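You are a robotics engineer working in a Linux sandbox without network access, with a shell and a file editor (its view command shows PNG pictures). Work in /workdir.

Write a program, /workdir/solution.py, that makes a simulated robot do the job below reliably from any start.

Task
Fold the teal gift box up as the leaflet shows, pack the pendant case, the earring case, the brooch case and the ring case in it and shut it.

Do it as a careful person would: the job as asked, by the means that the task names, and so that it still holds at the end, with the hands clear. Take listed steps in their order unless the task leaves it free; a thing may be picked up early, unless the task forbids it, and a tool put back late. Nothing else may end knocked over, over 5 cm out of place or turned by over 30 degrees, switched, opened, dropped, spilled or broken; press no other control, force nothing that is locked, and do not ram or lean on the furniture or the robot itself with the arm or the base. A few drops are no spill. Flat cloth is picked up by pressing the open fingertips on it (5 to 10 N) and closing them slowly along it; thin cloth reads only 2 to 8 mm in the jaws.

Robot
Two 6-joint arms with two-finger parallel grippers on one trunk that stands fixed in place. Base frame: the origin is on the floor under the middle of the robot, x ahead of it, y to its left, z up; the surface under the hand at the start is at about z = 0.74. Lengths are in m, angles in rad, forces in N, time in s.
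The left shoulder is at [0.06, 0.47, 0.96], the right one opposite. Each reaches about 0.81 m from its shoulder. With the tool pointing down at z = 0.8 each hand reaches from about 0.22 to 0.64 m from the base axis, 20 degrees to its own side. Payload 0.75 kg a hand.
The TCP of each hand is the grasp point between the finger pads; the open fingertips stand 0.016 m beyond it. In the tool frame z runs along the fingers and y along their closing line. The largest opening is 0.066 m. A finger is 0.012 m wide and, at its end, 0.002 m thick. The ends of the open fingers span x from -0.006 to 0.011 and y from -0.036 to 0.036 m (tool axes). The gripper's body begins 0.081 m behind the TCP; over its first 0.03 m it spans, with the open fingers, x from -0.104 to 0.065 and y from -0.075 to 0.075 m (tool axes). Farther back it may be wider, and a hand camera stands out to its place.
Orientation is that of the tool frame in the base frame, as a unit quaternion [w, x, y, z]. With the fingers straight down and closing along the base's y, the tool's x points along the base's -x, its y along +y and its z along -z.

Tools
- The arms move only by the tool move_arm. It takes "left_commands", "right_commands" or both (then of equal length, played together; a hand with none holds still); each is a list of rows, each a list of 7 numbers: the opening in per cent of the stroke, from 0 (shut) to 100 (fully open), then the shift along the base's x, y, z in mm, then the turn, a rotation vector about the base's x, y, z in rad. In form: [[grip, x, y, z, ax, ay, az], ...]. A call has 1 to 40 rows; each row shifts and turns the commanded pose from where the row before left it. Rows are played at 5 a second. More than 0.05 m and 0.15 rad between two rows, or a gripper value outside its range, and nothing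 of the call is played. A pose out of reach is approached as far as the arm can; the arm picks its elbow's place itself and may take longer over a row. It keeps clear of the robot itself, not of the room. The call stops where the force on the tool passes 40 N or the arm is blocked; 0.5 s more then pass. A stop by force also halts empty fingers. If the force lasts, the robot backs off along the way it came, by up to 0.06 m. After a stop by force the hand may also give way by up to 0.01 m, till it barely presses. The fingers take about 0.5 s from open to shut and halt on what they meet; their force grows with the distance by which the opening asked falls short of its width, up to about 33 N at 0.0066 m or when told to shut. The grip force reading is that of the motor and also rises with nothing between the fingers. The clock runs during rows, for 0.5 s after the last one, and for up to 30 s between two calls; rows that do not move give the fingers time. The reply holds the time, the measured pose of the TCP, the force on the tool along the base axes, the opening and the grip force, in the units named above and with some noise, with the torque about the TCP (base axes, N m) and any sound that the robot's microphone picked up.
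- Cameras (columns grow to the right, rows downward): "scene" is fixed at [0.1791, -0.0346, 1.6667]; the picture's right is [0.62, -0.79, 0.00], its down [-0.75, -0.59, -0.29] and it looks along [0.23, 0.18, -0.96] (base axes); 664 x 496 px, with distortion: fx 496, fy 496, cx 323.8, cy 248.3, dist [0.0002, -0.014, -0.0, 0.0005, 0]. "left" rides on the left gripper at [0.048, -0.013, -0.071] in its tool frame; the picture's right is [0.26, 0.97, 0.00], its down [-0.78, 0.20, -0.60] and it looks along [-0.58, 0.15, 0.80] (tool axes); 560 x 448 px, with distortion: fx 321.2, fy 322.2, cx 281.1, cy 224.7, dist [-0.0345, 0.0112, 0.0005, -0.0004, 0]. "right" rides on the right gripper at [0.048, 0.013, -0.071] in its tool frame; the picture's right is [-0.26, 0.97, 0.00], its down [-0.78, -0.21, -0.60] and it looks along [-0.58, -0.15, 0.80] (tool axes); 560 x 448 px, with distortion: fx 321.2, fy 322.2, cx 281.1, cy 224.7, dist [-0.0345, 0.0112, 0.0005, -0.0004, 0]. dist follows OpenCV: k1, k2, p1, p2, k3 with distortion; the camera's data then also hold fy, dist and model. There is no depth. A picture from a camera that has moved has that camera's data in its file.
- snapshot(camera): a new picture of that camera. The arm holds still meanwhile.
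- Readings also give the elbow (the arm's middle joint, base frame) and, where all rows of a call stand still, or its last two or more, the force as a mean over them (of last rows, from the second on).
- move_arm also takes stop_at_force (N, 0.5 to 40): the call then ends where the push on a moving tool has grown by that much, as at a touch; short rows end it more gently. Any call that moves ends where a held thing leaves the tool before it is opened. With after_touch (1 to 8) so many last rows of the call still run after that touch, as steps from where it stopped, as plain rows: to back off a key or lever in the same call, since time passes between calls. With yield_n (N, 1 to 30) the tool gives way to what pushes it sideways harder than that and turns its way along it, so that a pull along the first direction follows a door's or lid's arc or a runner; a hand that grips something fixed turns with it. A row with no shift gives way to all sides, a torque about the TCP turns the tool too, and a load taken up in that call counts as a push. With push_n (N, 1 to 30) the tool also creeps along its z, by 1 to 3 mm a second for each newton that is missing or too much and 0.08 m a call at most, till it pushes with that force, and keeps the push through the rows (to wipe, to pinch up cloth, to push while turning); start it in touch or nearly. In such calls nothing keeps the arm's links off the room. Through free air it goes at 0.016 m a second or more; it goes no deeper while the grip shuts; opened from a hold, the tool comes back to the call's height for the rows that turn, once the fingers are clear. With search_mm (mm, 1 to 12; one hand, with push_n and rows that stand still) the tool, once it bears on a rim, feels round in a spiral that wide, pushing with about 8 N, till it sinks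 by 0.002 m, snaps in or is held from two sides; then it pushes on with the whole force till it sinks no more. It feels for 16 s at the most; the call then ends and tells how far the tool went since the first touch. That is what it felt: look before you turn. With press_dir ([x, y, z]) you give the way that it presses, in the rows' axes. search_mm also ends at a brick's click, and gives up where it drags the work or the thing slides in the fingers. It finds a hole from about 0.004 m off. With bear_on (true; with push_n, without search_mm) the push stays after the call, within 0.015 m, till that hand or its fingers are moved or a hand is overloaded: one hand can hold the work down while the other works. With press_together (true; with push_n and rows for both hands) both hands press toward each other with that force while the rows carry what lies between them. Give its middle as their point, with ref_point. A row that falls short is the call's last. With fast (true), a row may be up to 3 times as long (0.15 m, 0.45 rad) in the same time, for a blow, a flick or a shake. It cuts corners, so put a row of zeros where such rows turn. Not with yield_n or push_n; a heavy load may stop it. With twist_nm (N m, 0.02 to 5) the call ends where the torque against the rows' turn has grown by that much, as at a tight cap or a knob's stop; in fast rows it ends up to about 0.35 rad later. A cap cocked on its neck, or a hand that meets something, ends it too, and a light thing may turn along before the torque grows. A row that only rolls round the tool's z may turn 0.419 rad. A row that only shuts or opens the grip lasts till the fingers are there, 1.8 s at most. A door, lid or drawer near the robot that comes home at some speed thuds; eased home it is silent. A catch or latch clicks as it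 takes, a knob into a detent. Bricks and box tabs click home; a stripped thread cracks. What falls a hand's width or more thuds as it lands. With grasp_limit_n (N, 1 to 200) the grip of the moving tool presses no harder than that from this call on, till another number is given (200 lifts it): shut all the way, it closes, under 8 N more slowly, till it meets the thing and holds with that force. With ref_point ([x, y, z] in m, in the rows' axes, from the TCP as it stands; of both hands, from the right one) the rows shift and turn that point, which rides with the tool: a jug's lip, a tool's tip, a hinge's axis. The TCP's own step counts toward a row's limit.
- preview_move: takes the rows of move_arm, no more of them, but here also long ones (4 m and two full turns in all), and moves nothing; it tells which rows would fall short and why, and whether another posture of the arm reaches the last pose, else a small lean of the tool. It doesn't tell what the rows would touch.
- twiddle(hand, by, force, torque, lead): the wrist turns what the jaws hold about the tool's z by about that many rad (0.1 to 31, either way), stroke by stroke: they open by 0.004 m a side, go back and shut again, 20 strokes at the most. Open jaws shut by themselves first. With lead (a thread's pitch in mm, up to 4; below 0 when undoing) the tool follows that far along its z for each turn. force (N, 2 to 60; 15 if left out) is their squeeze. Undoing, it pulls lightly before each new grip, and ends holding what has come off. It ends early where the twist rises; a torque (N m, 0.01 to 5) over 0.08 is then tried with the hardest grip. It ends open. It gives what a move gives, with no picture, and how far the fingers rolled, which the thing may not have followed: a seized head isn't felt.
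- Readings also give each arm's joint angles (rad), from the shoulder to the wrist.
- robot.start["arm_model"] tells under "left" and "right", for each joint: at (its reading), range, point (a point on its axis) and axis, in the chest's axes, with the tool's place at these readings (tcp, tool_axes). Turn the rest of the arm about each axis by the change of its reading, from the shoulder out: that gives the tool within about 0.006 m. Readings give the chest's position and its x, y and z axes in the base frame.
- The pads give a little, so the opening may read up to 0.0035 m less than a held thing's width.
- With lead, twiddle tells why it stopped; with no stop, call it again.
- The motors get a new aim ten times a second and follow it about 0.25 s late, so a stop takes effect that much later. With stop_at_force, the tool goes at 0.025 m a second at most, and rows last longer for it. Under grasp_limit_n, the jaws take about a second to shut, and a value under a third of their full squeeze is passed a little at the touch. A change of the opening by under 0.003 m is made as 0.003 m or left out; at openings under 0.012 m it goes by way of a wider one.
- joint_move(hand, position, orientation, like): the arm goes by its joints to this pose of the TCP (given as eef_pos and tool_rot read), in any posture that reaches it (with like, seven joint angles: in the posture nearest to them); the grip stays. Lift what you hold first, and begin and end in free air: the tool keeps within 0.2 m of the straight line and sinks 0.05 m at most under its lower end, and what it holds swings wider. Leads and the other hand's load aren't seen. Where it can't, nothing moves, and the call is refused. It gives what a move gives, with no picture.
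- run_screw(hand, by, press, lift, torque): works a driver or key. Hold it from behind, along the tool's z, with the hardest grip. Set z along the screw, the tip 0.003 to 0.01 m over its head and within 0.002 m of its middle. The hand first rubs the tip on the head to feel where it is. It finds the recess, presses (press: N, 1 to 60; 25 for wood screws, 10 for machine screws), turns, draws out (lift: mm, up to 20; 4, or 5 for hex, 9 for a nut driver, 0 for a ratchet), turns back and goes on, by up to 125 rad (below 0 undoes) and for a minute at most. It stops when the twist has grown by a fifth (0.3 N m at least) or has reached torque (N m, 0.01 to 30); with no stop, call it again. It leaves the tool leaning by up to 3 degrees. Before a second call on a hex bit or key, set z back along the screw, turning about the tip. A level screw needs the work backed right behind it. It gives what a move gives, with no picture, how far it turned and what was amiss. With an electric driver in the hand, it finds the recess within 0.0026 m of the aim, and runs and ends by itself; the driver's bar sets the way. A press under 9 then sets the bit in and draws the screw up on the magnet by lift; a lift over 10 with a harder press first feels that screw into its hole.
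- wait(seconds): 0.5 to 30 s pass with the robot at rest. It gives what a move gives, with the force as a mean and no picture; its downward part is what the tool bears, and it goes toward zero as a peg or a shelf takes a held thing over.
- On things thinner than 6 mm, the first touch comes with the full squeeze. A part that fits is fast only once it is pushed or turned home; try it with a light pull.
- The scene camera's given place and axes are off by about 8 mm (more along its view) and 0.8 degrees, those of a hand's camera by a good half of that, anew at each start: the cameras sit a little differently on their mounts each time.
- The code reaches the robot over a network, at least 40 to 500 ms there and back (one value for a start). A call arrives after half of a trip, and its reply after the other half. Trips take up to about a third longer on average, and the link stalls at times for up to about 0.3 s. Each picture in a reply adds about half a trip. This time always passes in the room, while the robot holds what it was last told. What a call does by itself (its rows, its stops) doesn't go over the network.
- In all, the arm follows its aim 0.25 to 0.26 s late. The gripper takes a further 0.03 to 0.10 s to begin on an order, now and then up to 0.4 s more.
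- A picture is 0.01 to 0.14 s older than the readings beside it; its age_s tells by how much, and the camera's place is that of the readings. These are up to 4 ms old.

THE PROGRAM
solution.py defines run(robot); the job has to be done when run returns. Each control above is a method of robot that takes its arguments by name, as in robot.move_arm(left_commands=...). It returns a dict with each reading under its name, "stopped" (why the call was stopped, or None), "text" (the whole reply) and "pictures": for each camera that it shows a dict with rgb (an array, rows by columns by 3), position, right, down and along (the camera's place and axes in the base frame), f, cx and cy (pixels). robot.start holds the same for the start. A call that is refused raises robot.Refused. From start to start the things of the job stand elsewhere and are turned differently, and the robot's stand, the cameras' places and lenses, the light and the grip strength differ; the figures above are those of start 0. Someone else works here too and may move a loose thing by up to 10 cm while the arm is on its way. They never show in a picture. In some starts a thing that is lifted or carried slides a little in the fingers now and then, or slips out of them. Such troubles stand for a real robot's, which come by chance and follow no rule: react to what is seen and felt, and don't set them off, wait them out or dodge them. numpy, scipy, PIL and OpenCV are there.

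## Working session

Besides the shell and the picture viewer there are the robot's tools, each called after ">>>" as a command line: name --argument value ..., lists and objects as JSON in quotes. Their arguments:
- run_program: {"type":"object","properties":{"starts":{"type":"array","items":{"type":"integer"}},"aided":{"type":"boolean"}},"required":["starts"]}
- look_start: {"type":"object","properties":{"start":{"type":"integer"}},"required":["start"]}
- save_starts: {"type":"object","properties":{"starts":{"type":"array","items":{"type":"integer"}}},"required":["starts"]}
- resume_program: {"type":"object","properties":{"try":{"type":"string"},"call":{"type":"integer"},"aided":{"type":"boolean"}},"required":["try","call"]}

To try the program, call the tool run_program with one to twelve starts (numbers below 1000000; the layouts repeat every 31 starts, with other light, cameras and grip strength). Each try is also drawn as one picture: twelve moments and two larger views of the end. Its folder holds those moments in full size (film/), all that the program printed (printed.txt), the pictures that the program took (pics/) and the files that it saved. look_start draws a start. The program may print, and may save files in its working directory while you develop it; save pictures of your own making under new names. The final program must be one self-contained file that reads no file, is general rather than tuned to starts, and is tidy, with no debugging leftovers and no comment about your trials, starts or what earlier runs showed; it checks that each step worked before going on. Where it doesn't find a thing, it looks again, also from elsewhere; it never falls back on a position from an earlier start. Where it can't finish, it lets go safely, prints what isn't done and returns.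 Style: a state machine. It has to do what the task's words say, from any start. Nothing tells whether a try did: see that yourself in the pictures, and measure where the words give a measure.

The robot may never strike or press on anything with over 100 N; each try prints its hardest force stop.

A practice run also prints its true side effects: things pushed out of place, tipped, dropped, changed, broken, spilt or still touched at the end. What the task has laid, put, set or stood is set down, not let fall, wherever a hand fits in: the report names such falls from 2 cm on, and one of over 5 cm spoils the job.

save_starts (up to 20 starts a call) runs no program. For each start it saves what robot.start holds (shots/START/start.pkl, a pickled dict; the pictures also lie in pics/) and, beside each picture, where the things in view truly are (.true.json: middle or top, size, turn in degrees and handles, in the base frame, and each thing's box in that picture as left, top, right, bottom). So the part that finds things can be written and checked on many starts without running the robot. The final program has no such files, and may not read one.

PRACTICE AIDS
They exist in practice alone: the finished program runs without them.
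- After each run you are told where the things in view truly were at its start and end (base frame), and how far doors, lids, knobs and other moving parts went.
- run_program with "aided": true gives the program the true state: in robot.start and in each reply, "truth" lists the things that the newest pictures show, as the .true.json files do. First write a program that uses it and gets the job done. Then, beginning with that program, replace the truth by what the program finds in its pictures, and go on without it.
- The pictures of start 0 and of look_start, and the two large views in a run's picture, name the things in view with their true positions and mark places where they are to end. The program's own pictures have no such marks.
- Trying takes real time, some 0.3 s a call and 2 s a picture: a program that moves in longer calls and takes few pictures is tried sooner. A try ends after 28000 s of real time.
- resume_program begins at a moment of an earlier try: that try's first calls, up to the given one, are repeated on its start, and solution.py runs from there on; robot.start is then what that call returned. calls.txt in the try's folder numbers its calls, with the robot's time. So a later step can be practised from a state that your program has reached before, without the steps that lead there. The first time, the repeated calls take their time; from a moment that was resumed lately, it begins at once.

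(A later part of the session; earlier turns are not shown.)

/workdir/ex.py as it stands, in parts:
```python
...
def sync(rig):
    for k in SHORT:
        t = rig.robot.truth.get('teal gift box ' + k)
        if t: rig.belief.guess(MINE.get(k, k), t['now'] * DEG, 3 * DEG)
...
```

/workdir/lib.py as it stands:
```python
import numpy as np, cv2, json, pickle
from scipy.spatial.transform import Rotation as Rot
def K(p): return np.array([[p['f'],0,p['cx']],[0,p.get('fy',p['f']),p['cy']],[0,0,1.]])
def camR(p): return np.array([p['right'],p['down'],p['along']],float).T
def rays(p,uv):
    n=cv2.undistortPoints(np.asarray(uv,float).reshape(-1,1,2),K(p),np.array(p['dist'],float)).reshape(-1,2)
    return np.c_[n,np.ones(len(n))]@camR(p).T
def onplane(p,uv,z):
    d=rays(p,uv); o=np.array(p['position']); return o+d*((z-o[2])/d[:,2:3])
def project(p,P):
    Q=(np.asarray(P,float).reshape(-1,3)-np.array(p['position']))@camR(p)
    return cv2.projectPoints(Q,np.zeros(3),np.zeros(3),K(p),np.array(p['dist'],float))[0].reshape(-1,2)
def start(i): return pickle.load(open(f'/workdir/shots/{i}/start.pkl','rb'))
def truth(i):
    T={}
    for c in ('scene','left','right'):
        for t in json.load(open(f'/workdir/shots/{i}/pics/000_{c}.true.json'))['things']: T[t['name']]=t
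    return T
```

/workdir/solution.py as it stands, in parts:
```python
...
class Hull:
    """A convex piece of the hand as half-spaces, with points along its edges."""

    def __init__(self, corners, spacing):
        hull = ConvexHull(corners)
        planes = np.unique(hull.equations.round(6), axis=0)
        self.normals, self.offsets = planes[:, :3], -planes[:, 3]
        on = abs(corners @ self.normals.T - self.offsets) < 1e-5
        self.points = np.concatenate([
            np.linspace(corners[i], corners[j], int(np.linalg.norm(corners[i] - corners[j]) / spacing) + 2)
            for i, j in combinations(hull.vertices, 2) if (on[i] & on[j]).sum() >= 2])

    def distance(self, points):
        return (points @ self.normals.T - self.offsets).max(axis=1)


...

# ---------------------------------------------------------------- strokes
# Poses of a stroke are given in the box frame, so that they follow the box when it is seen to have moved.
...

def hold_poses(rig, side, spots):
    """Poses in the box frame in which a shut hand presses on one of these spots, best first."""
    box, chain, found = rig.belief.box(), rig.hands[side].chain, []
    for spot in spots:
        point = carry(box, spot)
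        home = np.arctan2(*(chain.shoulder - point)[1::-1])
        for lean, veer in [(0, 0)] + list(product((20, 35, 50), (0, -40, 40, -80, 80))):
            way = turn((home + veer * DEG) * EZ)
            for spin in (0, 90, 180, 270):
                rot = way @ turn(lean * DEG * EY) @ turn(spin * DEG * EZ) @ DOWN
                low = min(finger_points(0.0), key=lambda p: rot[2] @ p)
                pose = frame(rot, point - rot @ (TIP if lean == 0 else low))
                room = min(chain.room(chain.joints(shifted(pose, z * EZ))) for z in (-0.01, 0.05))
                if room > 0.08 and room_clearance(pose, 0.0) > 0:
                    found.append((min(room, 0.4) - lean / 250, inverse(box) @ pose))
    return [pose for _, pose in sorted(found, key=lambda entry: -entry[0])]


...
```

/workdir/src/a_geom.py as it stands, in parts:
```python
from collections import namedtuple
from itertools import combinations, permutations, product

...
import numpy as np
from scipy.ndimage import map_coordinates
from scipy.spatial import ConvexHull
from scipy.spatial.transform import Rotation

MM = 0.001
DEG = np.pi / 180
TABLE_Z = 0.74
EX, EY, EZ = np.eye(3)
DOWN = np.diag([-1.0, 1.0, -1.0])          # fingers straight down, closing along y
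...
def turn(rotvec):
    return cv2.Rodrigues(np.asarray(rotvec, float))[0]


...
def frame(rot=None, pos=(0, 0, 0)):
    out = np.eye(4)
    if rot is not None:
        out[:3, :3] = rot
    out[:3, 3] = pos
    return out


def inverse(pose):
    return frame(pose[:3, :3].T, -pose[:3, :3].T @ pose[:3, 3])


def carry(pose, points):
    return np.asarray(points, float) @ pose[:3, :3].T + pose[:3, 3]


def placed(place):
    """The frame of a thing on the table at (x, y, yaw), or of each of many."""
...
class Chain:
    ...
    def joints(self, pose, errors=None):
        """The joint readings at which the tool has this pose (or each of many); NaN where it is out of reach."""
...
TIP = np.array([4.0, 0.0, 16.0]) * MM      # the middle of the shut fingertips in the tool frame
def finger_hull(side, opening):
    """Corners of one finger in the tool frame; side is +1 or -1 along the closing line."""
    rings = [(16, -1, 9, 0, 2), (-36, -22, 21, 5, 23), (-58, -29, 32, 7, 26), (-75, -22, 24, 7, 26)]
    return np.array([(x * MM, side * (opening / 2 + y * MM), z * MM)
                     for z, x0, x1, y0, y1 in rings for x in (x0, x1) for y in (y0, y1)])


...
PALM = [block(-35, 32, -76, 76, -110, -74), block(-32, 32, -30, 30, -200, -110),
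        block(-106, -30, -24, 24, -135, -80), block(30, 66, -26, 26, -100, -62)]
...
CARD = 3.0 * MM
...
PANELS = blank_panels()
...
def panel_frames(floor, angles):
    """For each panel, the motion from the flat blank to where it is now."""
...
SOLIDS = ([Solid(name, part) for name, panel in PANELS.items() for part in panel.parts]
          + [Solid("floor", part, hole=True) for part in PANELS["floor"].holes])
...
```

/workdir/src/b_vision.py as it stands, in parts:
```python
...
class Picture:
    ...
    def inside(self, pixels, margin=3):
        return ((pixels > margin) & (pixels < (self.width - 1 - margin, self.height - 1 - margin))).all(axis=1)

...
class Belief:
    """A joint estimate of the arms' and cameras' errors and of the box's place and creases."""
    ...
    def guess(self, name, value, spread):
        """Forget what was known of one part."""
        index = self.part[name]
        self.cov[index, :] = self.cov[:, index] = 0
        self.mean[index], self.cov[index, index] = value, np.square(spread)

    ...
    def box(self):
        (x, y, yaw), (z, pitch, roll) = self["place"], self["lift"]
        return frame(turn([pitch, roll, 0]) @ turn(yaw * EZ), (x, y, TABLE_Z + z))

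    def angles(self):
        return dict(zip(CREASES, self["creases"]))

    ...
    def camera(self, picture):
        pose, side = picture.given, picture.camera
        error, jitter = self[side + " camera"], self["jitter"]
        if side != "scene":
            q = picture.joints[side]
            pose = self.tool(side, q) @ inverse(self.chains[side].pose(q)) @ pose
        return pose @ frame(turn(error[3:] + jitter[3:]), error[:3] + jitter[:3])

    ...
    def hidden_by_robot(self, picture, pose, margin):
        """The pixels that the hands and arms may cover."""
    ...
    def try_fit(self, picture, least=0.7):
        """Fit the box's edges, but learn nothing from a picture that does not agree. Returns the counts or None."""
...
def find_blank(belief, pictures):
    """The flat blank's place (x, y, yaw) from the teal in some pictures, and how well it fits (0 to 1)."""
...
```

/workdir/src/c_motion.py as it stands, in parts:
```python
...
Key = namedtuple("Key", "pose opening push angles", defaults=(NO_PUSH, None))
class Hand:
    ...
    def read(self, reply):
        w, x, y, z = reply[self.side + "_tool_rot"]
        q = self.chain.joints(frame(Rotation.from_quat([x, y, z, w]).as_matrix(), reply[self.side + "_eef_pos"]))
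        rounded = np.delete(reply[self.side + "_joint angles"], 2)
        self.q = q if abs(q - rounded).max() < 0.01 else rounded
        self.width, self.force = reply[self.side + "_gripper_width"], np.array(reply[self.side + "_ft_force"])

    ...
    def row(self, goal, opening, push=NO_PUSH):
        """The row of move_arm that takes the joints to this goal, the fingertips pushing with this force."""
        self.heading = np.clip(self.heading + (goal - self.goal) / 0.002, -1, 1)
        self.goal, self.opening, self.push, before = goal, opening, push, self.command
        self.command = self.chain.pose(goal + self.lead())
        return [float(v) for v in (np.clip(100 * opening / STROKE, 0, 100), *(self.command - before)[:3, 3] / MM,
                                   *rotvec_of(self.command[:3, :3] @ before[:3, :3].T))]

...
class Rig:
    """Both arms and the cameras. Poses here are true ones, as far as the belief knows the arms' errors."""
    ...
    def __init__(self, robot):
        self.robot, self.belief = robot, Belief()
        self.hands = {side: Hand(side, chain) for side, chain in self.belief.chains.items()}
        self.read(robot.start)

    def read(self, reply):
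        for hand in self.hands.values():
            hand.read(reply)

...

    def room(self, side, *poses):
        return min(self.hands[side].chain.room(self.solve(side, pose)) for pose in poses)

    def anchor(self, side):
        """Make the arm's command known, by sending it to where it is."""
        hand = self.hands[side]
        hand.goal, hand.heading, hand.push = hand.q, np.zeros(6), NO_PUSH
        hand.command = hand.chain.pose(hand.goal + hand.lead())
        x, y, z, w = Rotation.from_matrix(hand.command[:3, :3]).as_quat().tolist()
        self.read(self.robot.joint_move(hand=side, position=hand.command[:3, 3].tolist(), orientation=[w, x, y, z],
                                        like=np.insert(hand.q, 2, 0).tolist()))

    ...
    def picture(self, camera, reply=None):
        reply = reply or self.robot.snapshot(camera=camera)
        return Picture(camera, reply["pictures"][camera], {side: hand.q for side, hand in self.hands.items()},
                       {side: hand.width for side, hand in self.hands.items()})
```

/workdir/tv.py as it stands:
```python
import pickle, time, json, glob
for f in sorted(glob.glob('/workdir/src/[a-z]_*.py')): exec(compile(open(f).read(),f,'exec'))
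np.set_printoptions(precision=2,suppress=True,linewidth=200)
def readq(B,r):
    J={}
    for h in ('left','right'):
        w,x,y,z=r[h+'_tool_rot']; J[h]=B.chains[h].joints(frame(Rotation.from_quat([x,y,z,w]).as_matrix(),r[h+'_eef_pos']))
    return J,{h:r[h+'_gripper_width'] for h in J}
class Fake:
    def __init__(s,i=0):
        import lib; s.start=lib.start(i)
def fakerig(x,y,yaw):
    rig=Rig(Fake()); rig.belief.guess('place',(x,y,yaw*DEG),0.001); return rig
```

```bash
cd /workdir; python3 - <<'EOF'
s=open('src/d_plan.py').read()
a=s.index('# ---------------------------------------------------------------- strokes'); b=s.index('def hold_poses')
open('src/e_strokes.py','w').write('\n\n'+s[a:b].rstrip()+'\n')
EOF
git init -q 2>/dev/null; mv src/e_acts.py src/f_acts.py
cat > src/d_plan.py <<'EOF'


# ---------------------------------------------------------------- room for the hands and the box

class Hull:
    """A convex piece of the hand as half-spaces, with points along its edges."""

    def __init__(self, corners):
        hull = ConvexHull(corners)
        planes = np.unique(hull.equations.round(6), axis=0)
        self.normals, self.offsets = planes[:, :3], -planes[:, 3]
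        on = abs(corners @ self.normals.T - self.offsets) < 1e-5
        self.points = np.concatenate([
            np.linspace(corners[i], corners[j], int(np.linalg.norm(corners[i] - corners[j]) / (4 * MM)) + 2)
            for i, j in combinations(hull.vertices, 2) if (on[i] & on[j]).sum() >= 2])

    def distance(self, points):
        return (points @ self.normals.T - self.offsets).max(axis=-1)


FINGERS = {s: Hull(finger_hull(s, 0.0)) for s in (1, -1)}
PALM_HULLS = [Hull(part) for part in PALM]
# The hand as balls (x, y, z, radius); those of the fingers move apart with them.
PALM_BALLS = np.array([(0, y, -92, 40) for y in (-50, 0, 50)] + [(0, 0, z, 42) for z in (-140, -190)]
                      + [(-78, 0, -107, 40), (46, 0, -82, 32)]) * MM
FINGER_BALLS = np.array([(4, 2, 6, 11), (2, 7, -14, 18), (0, 14, -45, 27)]) * MM
BODY_X, BODY_Z = 0.185, 0.91               # the robot's own platform reaches this far and this high
SIDES = ("left", "right")
OTHER = {"left": "right", "right": "left"}


def finger_points(finger, opening):
    return FINGERS[finger].points + finger * opening / 2 * EY


def hand_balls(pose, opening):
    balls = np.concatenate([PALM_BALLS] + [(FINGER_BALLS + (0, opening / 2, 0, 0)) * (1, s, 1, 1) for s in (1, -1)])
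    return np.c_[carry(pose, balls[:, :3]), balls[:, 3]]


def balls_apart(a, b):
    """The least gap between two sets of balls; b may be a stack of such sets."""
    gaps = cdist(a[:, :3], b.reshape(-1, 4)[:, :3]) - a[:, 3:] - b.reshape(-1, 4)[:, 3]
    return gaps.min(axis=0).reshape(b.shape[:-1]).min(axis=-1)


def hand_corners(pose, opening):
    return carry(pose, np.concatenate(PALM + [finger_hull(s, opening)[:8] for s in (1, -1)]))


def card_points(angles, panels=PANELS):
    """Points all over these panels, in the box frame."""
    frames = panel_frames(np.eye(4), angles)
    return np.concatenate([np.empty((0, 3))] + [carry(frames[s.panel], s.cloud) for s in SOLIDS if s.panel in panels])


def clearance(pose, opening, for_palm, for_fingers):
    """The least gap from a hand's palm to one set of points on the card and from its fingers to another."""
    palm, fingers = (carry(inverse(pose), points) for points in (for_palm, for_fingers))
    palm, fingers = palm[palm[:, 2] < -0.05], fingers[(abs(fingers) < 0.08).all(axis=1)]
    gaps = [hull.distance(palm) for hull in PALM_HULLS]
    gaps += [hull.distance(fingers - s * opening / 2 * EY) for s, hull in FINGERS.items()]
    return np.concatenate(gaps).min(initial=0.02) - CARD / 2


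class Room:
    """Which of the table is bare, and how high the things on the rest of it may be."""

    CELL, CORNER, SHAPE = 5 * MM, np.array([0.0, -0.7]), (190, 300)
    TALL, LOW, NEAR_EDGE = 0.13, 0.022, 0.26

    def __init__(self):
        self.cells = np.c_[np.indices(self.SHAPE).reshape(2, -1).T * self.CELL + self.CORNER,
                           np.full(np.prod(self.SHAPE), TABLE_Z)]
        self.bare = np.zeros(len(self.cells), bool)
        self.tray = None
        self.heights = self.distances = None

    def see(self, belief, picture):
        pose = belief.camera(picture)
        pixels, depth = picture.pixels(pose, self.cells)
        seen = (depth > 0.05) & picture.inside(pixels) & ~picture.at(belief.hidden_by_robot(picture, pose, 6), pixels)
        colour = np.log(picture.at(picture.rgb, pixels) + 4)
        tint = colour[:, ::2] - colour[:, 1:2]
        near_card = cKDTree(carry(belief.box(), card_points(belief.angles()))[:, :2]).query(
            self.cells[:, :2], distance_upper_bound=0.04)[0]
        teal, ring = picture.at(picture.is_teal, pixels), seen & (near_card > 0.015) & (near_card < 0.04)
        if (ring & ~teal).sum() > 50:
            table = np.linalg.norm(tint - np.median(tint[ring & ~teal], axis=0), axis=1) < 0.2
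            self.bare[seen] = (table | teal)[seen]
        self.bare |= near_card < 8 * MM
        self.measure()

    def measure(self):
        taken = ~self.bare & (self.cells[:, 0] > self.NEAR_EDGE)
        taken = cv2.morphologyEx(taken.reshape(self.SHAPE).astype(np.uint8), cv2.MORPH_OPEN, np.ones((4, 4), np.uint8))
        heights = taken * self.TALL
        if self.tray is not None:
            low = np.linalg.norm(self.cells[:, :2] - self.tray, axis=1) < 0.17
            heights = np.where(low.reshape(self.SHAPE), taken * self.LOW, heights)
        self.heights = cv2.dilate(heights, np.ones((5, 5), np.uint8))
        self.distances = cv2.distanceTransform(1 - taken, cv2.DIST_L2, 5) * self.CELL

    def at(self, grid, points):
        index = np.round((points[..., :2] - self.CORNER) / self.CELL).astype(int)
        return grid[np.clip(index[..., 0], 0, self.SHAPE[0] - 1), np.clip(index[..., 1], 0, self.SHAPE[1] - 1)]

    def hand_fits(self, corners):
        """Whether a hand with these corners (or each of many) is clear of the things around and of the robot."""
        height = self.at(self.heights, corners)
        return (((corners[..., 2] > TABLE_Z + height + 0.01) | (height == 0))
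                & ((corners[..., 0] > BODY_X) | (corners[..., 2] > BODY_Z))).all(axis=-1)


def spread_over(frames, points):
    """Points of the box frame, for each of many places of the box."""
    return points @ np.swapaxes(frames[:, :3, :3], 1, 2) + frames[:, None, :3, 3]


# ---------------------------------------------------------------- choosing a stroke, an arm and a place
# Strokes are given in the box frame, so that they follow the box when it is seen to have moved.

class Stroke:
    """One way to do a step: make(angles) gives its keys for the creases as they are."""

    def __init__(self, make, angles, cost=0.0):
        self.make, self.cost = make, cost
        keys = make(angles)
        self.keys = [keys[i] for i in np.unique(np.linspace(0, len(keys) - 1, 7).round().astype(int))]
        self.poses = np.array([key.pose for key in self.keys])
        self.corners = np.concatenate([hand_corners(key.pose, key.opening) for key in self.keys])
        self.balls = np.concatenate([hand_balls(key.pose, key.opening) for key in self.keys])

    def is_clear(self, touched):
        """Whether the hand keeps off the table and the card; the fingers may touch the named panels."""
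        rest = [name for name in PANELS if name not in touched]
        return all(hand_corners(key.pose, 0.0)[:8 * len(PALM), 2].min() > 0.015
                   and clearance(key.pose, key.opening, card_points(key.angles), card_points(key.angles, rest)) > 2 * MM
                   for key in self.keys)

    def ease(self, rig, side, boxes):
        """How well an arm can play the stroke with the box in each of these frames; -inf where it cannot."""
        chain = rig.hands[side].chain
        q = chain.joints(boxes[:, None] @ self.poses) - rig.belief[side][:6]
        room = chain.room(q).min(axis=1)
        able = (room > 0.08) & (abs(np.diff(q, axis=1)).max(axis=(1, 2), initial=0) < 1.5)
        able[able] = rig.room.hand_fits(spread_over(boxes[able], self.corners))
        return np.where(able, np.minimum(room, 0.4) - self.cost, -np.inf)


def pressing(spot, lean, heading, spin, angles):
    """The key at which the shut fingers stand on a spot of the box frame."""
    rot = turn(heading * EZ) @ turn(lean * EY) @ turn(spin * EZ) @ DOWN
    low = min(np.r_[FINGERS[1].points, FINGERS[-1].points], key=lambda point: rot[2] @ point) if lean else TIP
    return [Key(frame(rot, spot - rot @ low), 0.0, angles=angles)]


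def holds_on(spots, stages):
    """Ways to press on one of these spots that keep clear of the card in all these stages of folding."""
    frames = [panel_frames(np.eye(4), angles) for angles in stages]
    raised = [name for name in PANELS if any(abs(carry(f[name], PANELS[name].pivot + 0.03 * np.cross(
        EZ, PANELS[name].axis))[2]) > 6 * MM for f in frames)]
    points = np.concatenate([card_points(angles, raised) for angles in stages])
    tilts = [(0, 0)] + list(product((25, 45), range(0, 360, 40)))
    holds = [Stroke(partial(pressing, spot, lean * DEG, heading * DEG, spin * DEG), stages[0], lean / 300 + cost)
             for (cost, spot), (lean, heading), spin in product(spots, tilts, (0, 90, 180, 270))]
    return [hold for hold in holds if hold.corners[:8 * len(PALM), 2].min() > 0.015
            and clearance(hold.poses[0], 0.0, points, points) > 4 * MM]


Plan = namedtuple("Plan", "side stroke hold way")


class Places:
    """The places to which the box can be slid without touching anything, and the way to each."""

    STEP = np.array([0.015, 0.015, 10 * DEG])

    def __init__(self, rig, may_turn):
        now = rig.belief["place"]
        counts = [np.arange(np.ceil((low - at) / step), (high - at) / step)
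                  for low, high, at, step in zip((0.27, -0.05), (0.56, 0.42), now, self.STEP)]
        counts = [np.union1d(count, [0]) for count in counts] + [np.arange(-19, 20) if may_turn else [0]]
        cells = np.stack(np.meshgrid(*counts, indexing="ij"), axis=-1)
        self.places, here = now + cells * self.STEP, (cells == 0).all(axis=-1)
        points = card_points(rig.belief.angles())
        rim = np.concatenate([np.linspace(a, b, int(np.linalg.norm(b - a) / 0.015) + 1, endpoint=False)
                              for hull in [points[ConvexHull(points[:, :2]).vertices]]
                              for a, b in zip(hull, np.roll(hull, -1, axis=0))])
        rim = spread_over(placed(self.places.reshape(-1, 3)), rim)
        space = np.minimum(rig.room.at(rig.room.distances, rim), rim[..., 0] - BODY_X).min(axis=1).reshape(here.shape)
        free = space >= min(0.012, space[here][0])
        self.steps = np.where(here, 0.0, np.inf)
        for step in count(1):
            reached = binary_dilation(np.isfinite(self.steps), np.ones((3, 3, 3))) & free & np.isinf(self.steps)
            if not reached.any():
                break
            self.steps[reached] = step
        self.cells = np.argwhere(np.isfinite(self.steps))
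        self.boxes = placed(self.places[tuple(self.cells.T)])
        self.costs = 0.004 * self.steps[tuple(self.cells.T)]

    def way(self, index):
        cell, home, way = self.cells[index], np.argwhere(self.steps == 0)[0], []
        while self.steps[tuple(cell)] > 0:
            way.insert(0, self.places[tuple(cell)])
            nearer = self.cells[(abs(self.cells - cell).max(axis=1) == 1)
                                & (self.steps[tuple(self.cells.T)] < self.steps[tuple(cell)])]
            aim = cell + (home - cell) / self.steps[tuple(cell)]
            cell = min(nearer, key=lambda near: np.linalg.norm(near - aim))
        return way


def best_plan(rig, strokes, holds, boxes, costs):
    """(score, index of the place, side, stroke, hold) of the best way, with the box in one of these frames."""
    best = (-np.inf, 0, None, None, None)
    fit = holds and np.array([balls_apart(stroke.balls, np.array([hold.balls for hold in holds])) > 0.012
                              for stroke in strokes])
    for side in SIDES:
        ease = np.array([stroke.ease(rig, side, boxes) for stroke in strokes]) - costs
        places = np.argsort(-ease.max(axis=0))[:1500]
        places = places[np.isfinite(ease.max(axis=0)[places])]
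        ease, chosen = ease[:, places], None
        if holds and len(places):
            holding = np.array([hold.ease(rig, OTHER[side], boxes[places]) for hold in holds])
            chosen = [np.where(row[:, None], holding, -np.inf) for row in fit]
            ease = 0.6 * ease + 0.4 * np.array([table.max(axis=0) for table in chosen])
        if len(places) and ease.max() > best[0]:
            i, j = np.unravel_index(ease.argmax(), ease.shape)
            best = ease.max(), places[j], side, strokes[i], holds[chosen[i][:, j].argmax()] if holds else None
    return best


def plan(rig, strokes, touched, spots=(), may_move=True, may_turn=False):
    """The best stroke and hold, with the way along which the box is to be slid first if that is worth it."""
    strokes = [stroke for stroke in strokes if stroke.is_clear(touched)]
    holds = holds_on(spots, [key.angles for key in strokes[0].keys]) if strokes and spots else []
    if not strokes or (spots and not holds):
        return None
    score, _, *best = best_plan(rig, strokes, holds, rig.belief.box()[None], 0.0)
    if may_move and score < 0.12:
        places = Places(rig, may_turn)
        better, index, *there = best_plan(rig, strokes, holds, places.boxes, places.costs)
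        if better > score + 0.06:
            return Plan(*there, places.way(index))
    return Plan(*best, []) if np.isfinite(score) else None
EOF
python3 - <<'EOF'
s=open('src/a_geom.py').read()
s=s.replace("from itertools import combinations, permutations, product","from functools import partial\nfrom itertools import combinations, count, product")
s=s.replace("from scipy.ndimage import map_coordinates\nfrom scipy.spatial import ConvexHull\n","from scipy.ndimage import binary_dilation, map_coordinates\nfrom scipy.spatial import ConvexHull, cKDTree\nfrom scipy.spatial.distance import cdist\n")
open('src/a_geom.py','w').write(s)
s=open('src/c_motion.py').read()
s=s.replace("self.robot, self.belief = robot, Belief()","self.robot, self.belief, self.room = robot, Belief(), Room()")
a=s.index("    def room(self, side, *poses):"); b=s.index("    def anchor")
s=s[:a]+s[b:]
open('src/c_motion.py','w').write(s)
EOF
grep -n "count" src/[abc]*.py | grep -v counts | head -20
cat > t10.py <<'EOF'
exec(open('tv.py').read())
import lib
ims=[]; out={}
for i in range(31):
    rig=Rig(Fake(i)); T=lib.truth(i); b=T['teal gift box']; B=rig.belief
    P={c:rig.picture(c,rig.robot.start) for c in ('scene','left','right')}
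    pl,sc=find_blank(B,P.values()); B.guess('place',pl,[0.02,0.02,0.06]); B.try_fit(P['scene'])
    rig.room.tray=np.array(T['order tray']['centre'][:2])
    rig.room.see(B,P['scene'])
    R=rig.room
    im=np.zeros(R.SHAPE+(3,),np.uint8); im[R.bare.reshape(R.SHAPE)]=(90,140,190); im[R.heights>0.01]//=2; im[(R.heights>0.01)&(R.heights<0.1)]+=np.uint8(60)
    idx=np.round((carry(B.box(),card_points({}))[:,:2]-R.CORNER)/R.CELL).astype(int); im[idx[:,0],idx[:,1]]=(160,160,0)
    ims.append(cv2.putText(np.ascontiguousarray(im[::-1,::-1]),str(i),(3,14),0,0.5,(0,255,255),1))
ims.append(ims[0]*0)
cv2.imwrite('v/rooms.png',np.vstack([np.hstack(ims[j:j+4]) for j in range(0,32,4)]))
EOF
python3 t10.py
```

```text
src/a_geom.py:3:from itertools import combinations, count, product
src/a_geom.py:264:            count = int((length - 3 * MM) / (4 * MM))
src/a_geom.py:265:            for share in 0.5 + (np.arange(count) - (count - 1) / 2) * 4 * MM / length:
src/b_vision.py:253:            score += cv2.mean(evidence, mask)[0] * cv2.countNonZero(mask)
src/c_motion.py:128:            count = int(np.ceil(max(distance / step, angle / min(8 * step, self.ROW_TURN), key.opening != last.opening,
src/c_motion.py:130:            for share in np.arange(1, count + 1) / max(count, 1):
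src/c_motion.py:147:            count = int(max(gap(start, end)[0] / self.ROW_SHIFT, angle / self.ROW_TURN)) + 1
src/c_motion.py:150:                    for share in np.linspace(0, 1, count + 1)]Traceback (most recent call last):
  File "/workdir/t10.py", line 8, in <module>
    rig.room.tray=np.array(T['order tray']['centre'][:2])
                           ~^^^^^^^^^^^^^^
KeyError: 'order tray'
```

View /workdir/v/rooms.png

```text
The path /workdir/v/rooms.png does not exist. Please provide a valid path.
```

```bash
cd /workdir; sed -i 's/from itertools import combinations, count, product/from itertools import combinations, product/' src/a_geom.py
python3 - <<'EOF'
s=open('/workdir/src/d_plan.py').read()
s=s.replace("for step in count(1):","for step in range(1, here.size):").replace("np.union1d(count, [0]) for count in counts","np.union1d(steps, [0]) for steps in counts")
open('/workdir/src/d_plan.py','w').write(s)
s=open('/workdir/t10.py').read()
s=s.replace("rig.room.tray=np.array(T['order tray']['centre'][:2])","rig.room.tray=np.mean([v['centre'][:2] for k,v in T.items() if k.endswith('case')] or [(0.42,-0.2)],axis=0)")
open('/workdir/t10.py','w').write(s)
EOF
python3 t10.py
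```

```text
(no output)
```

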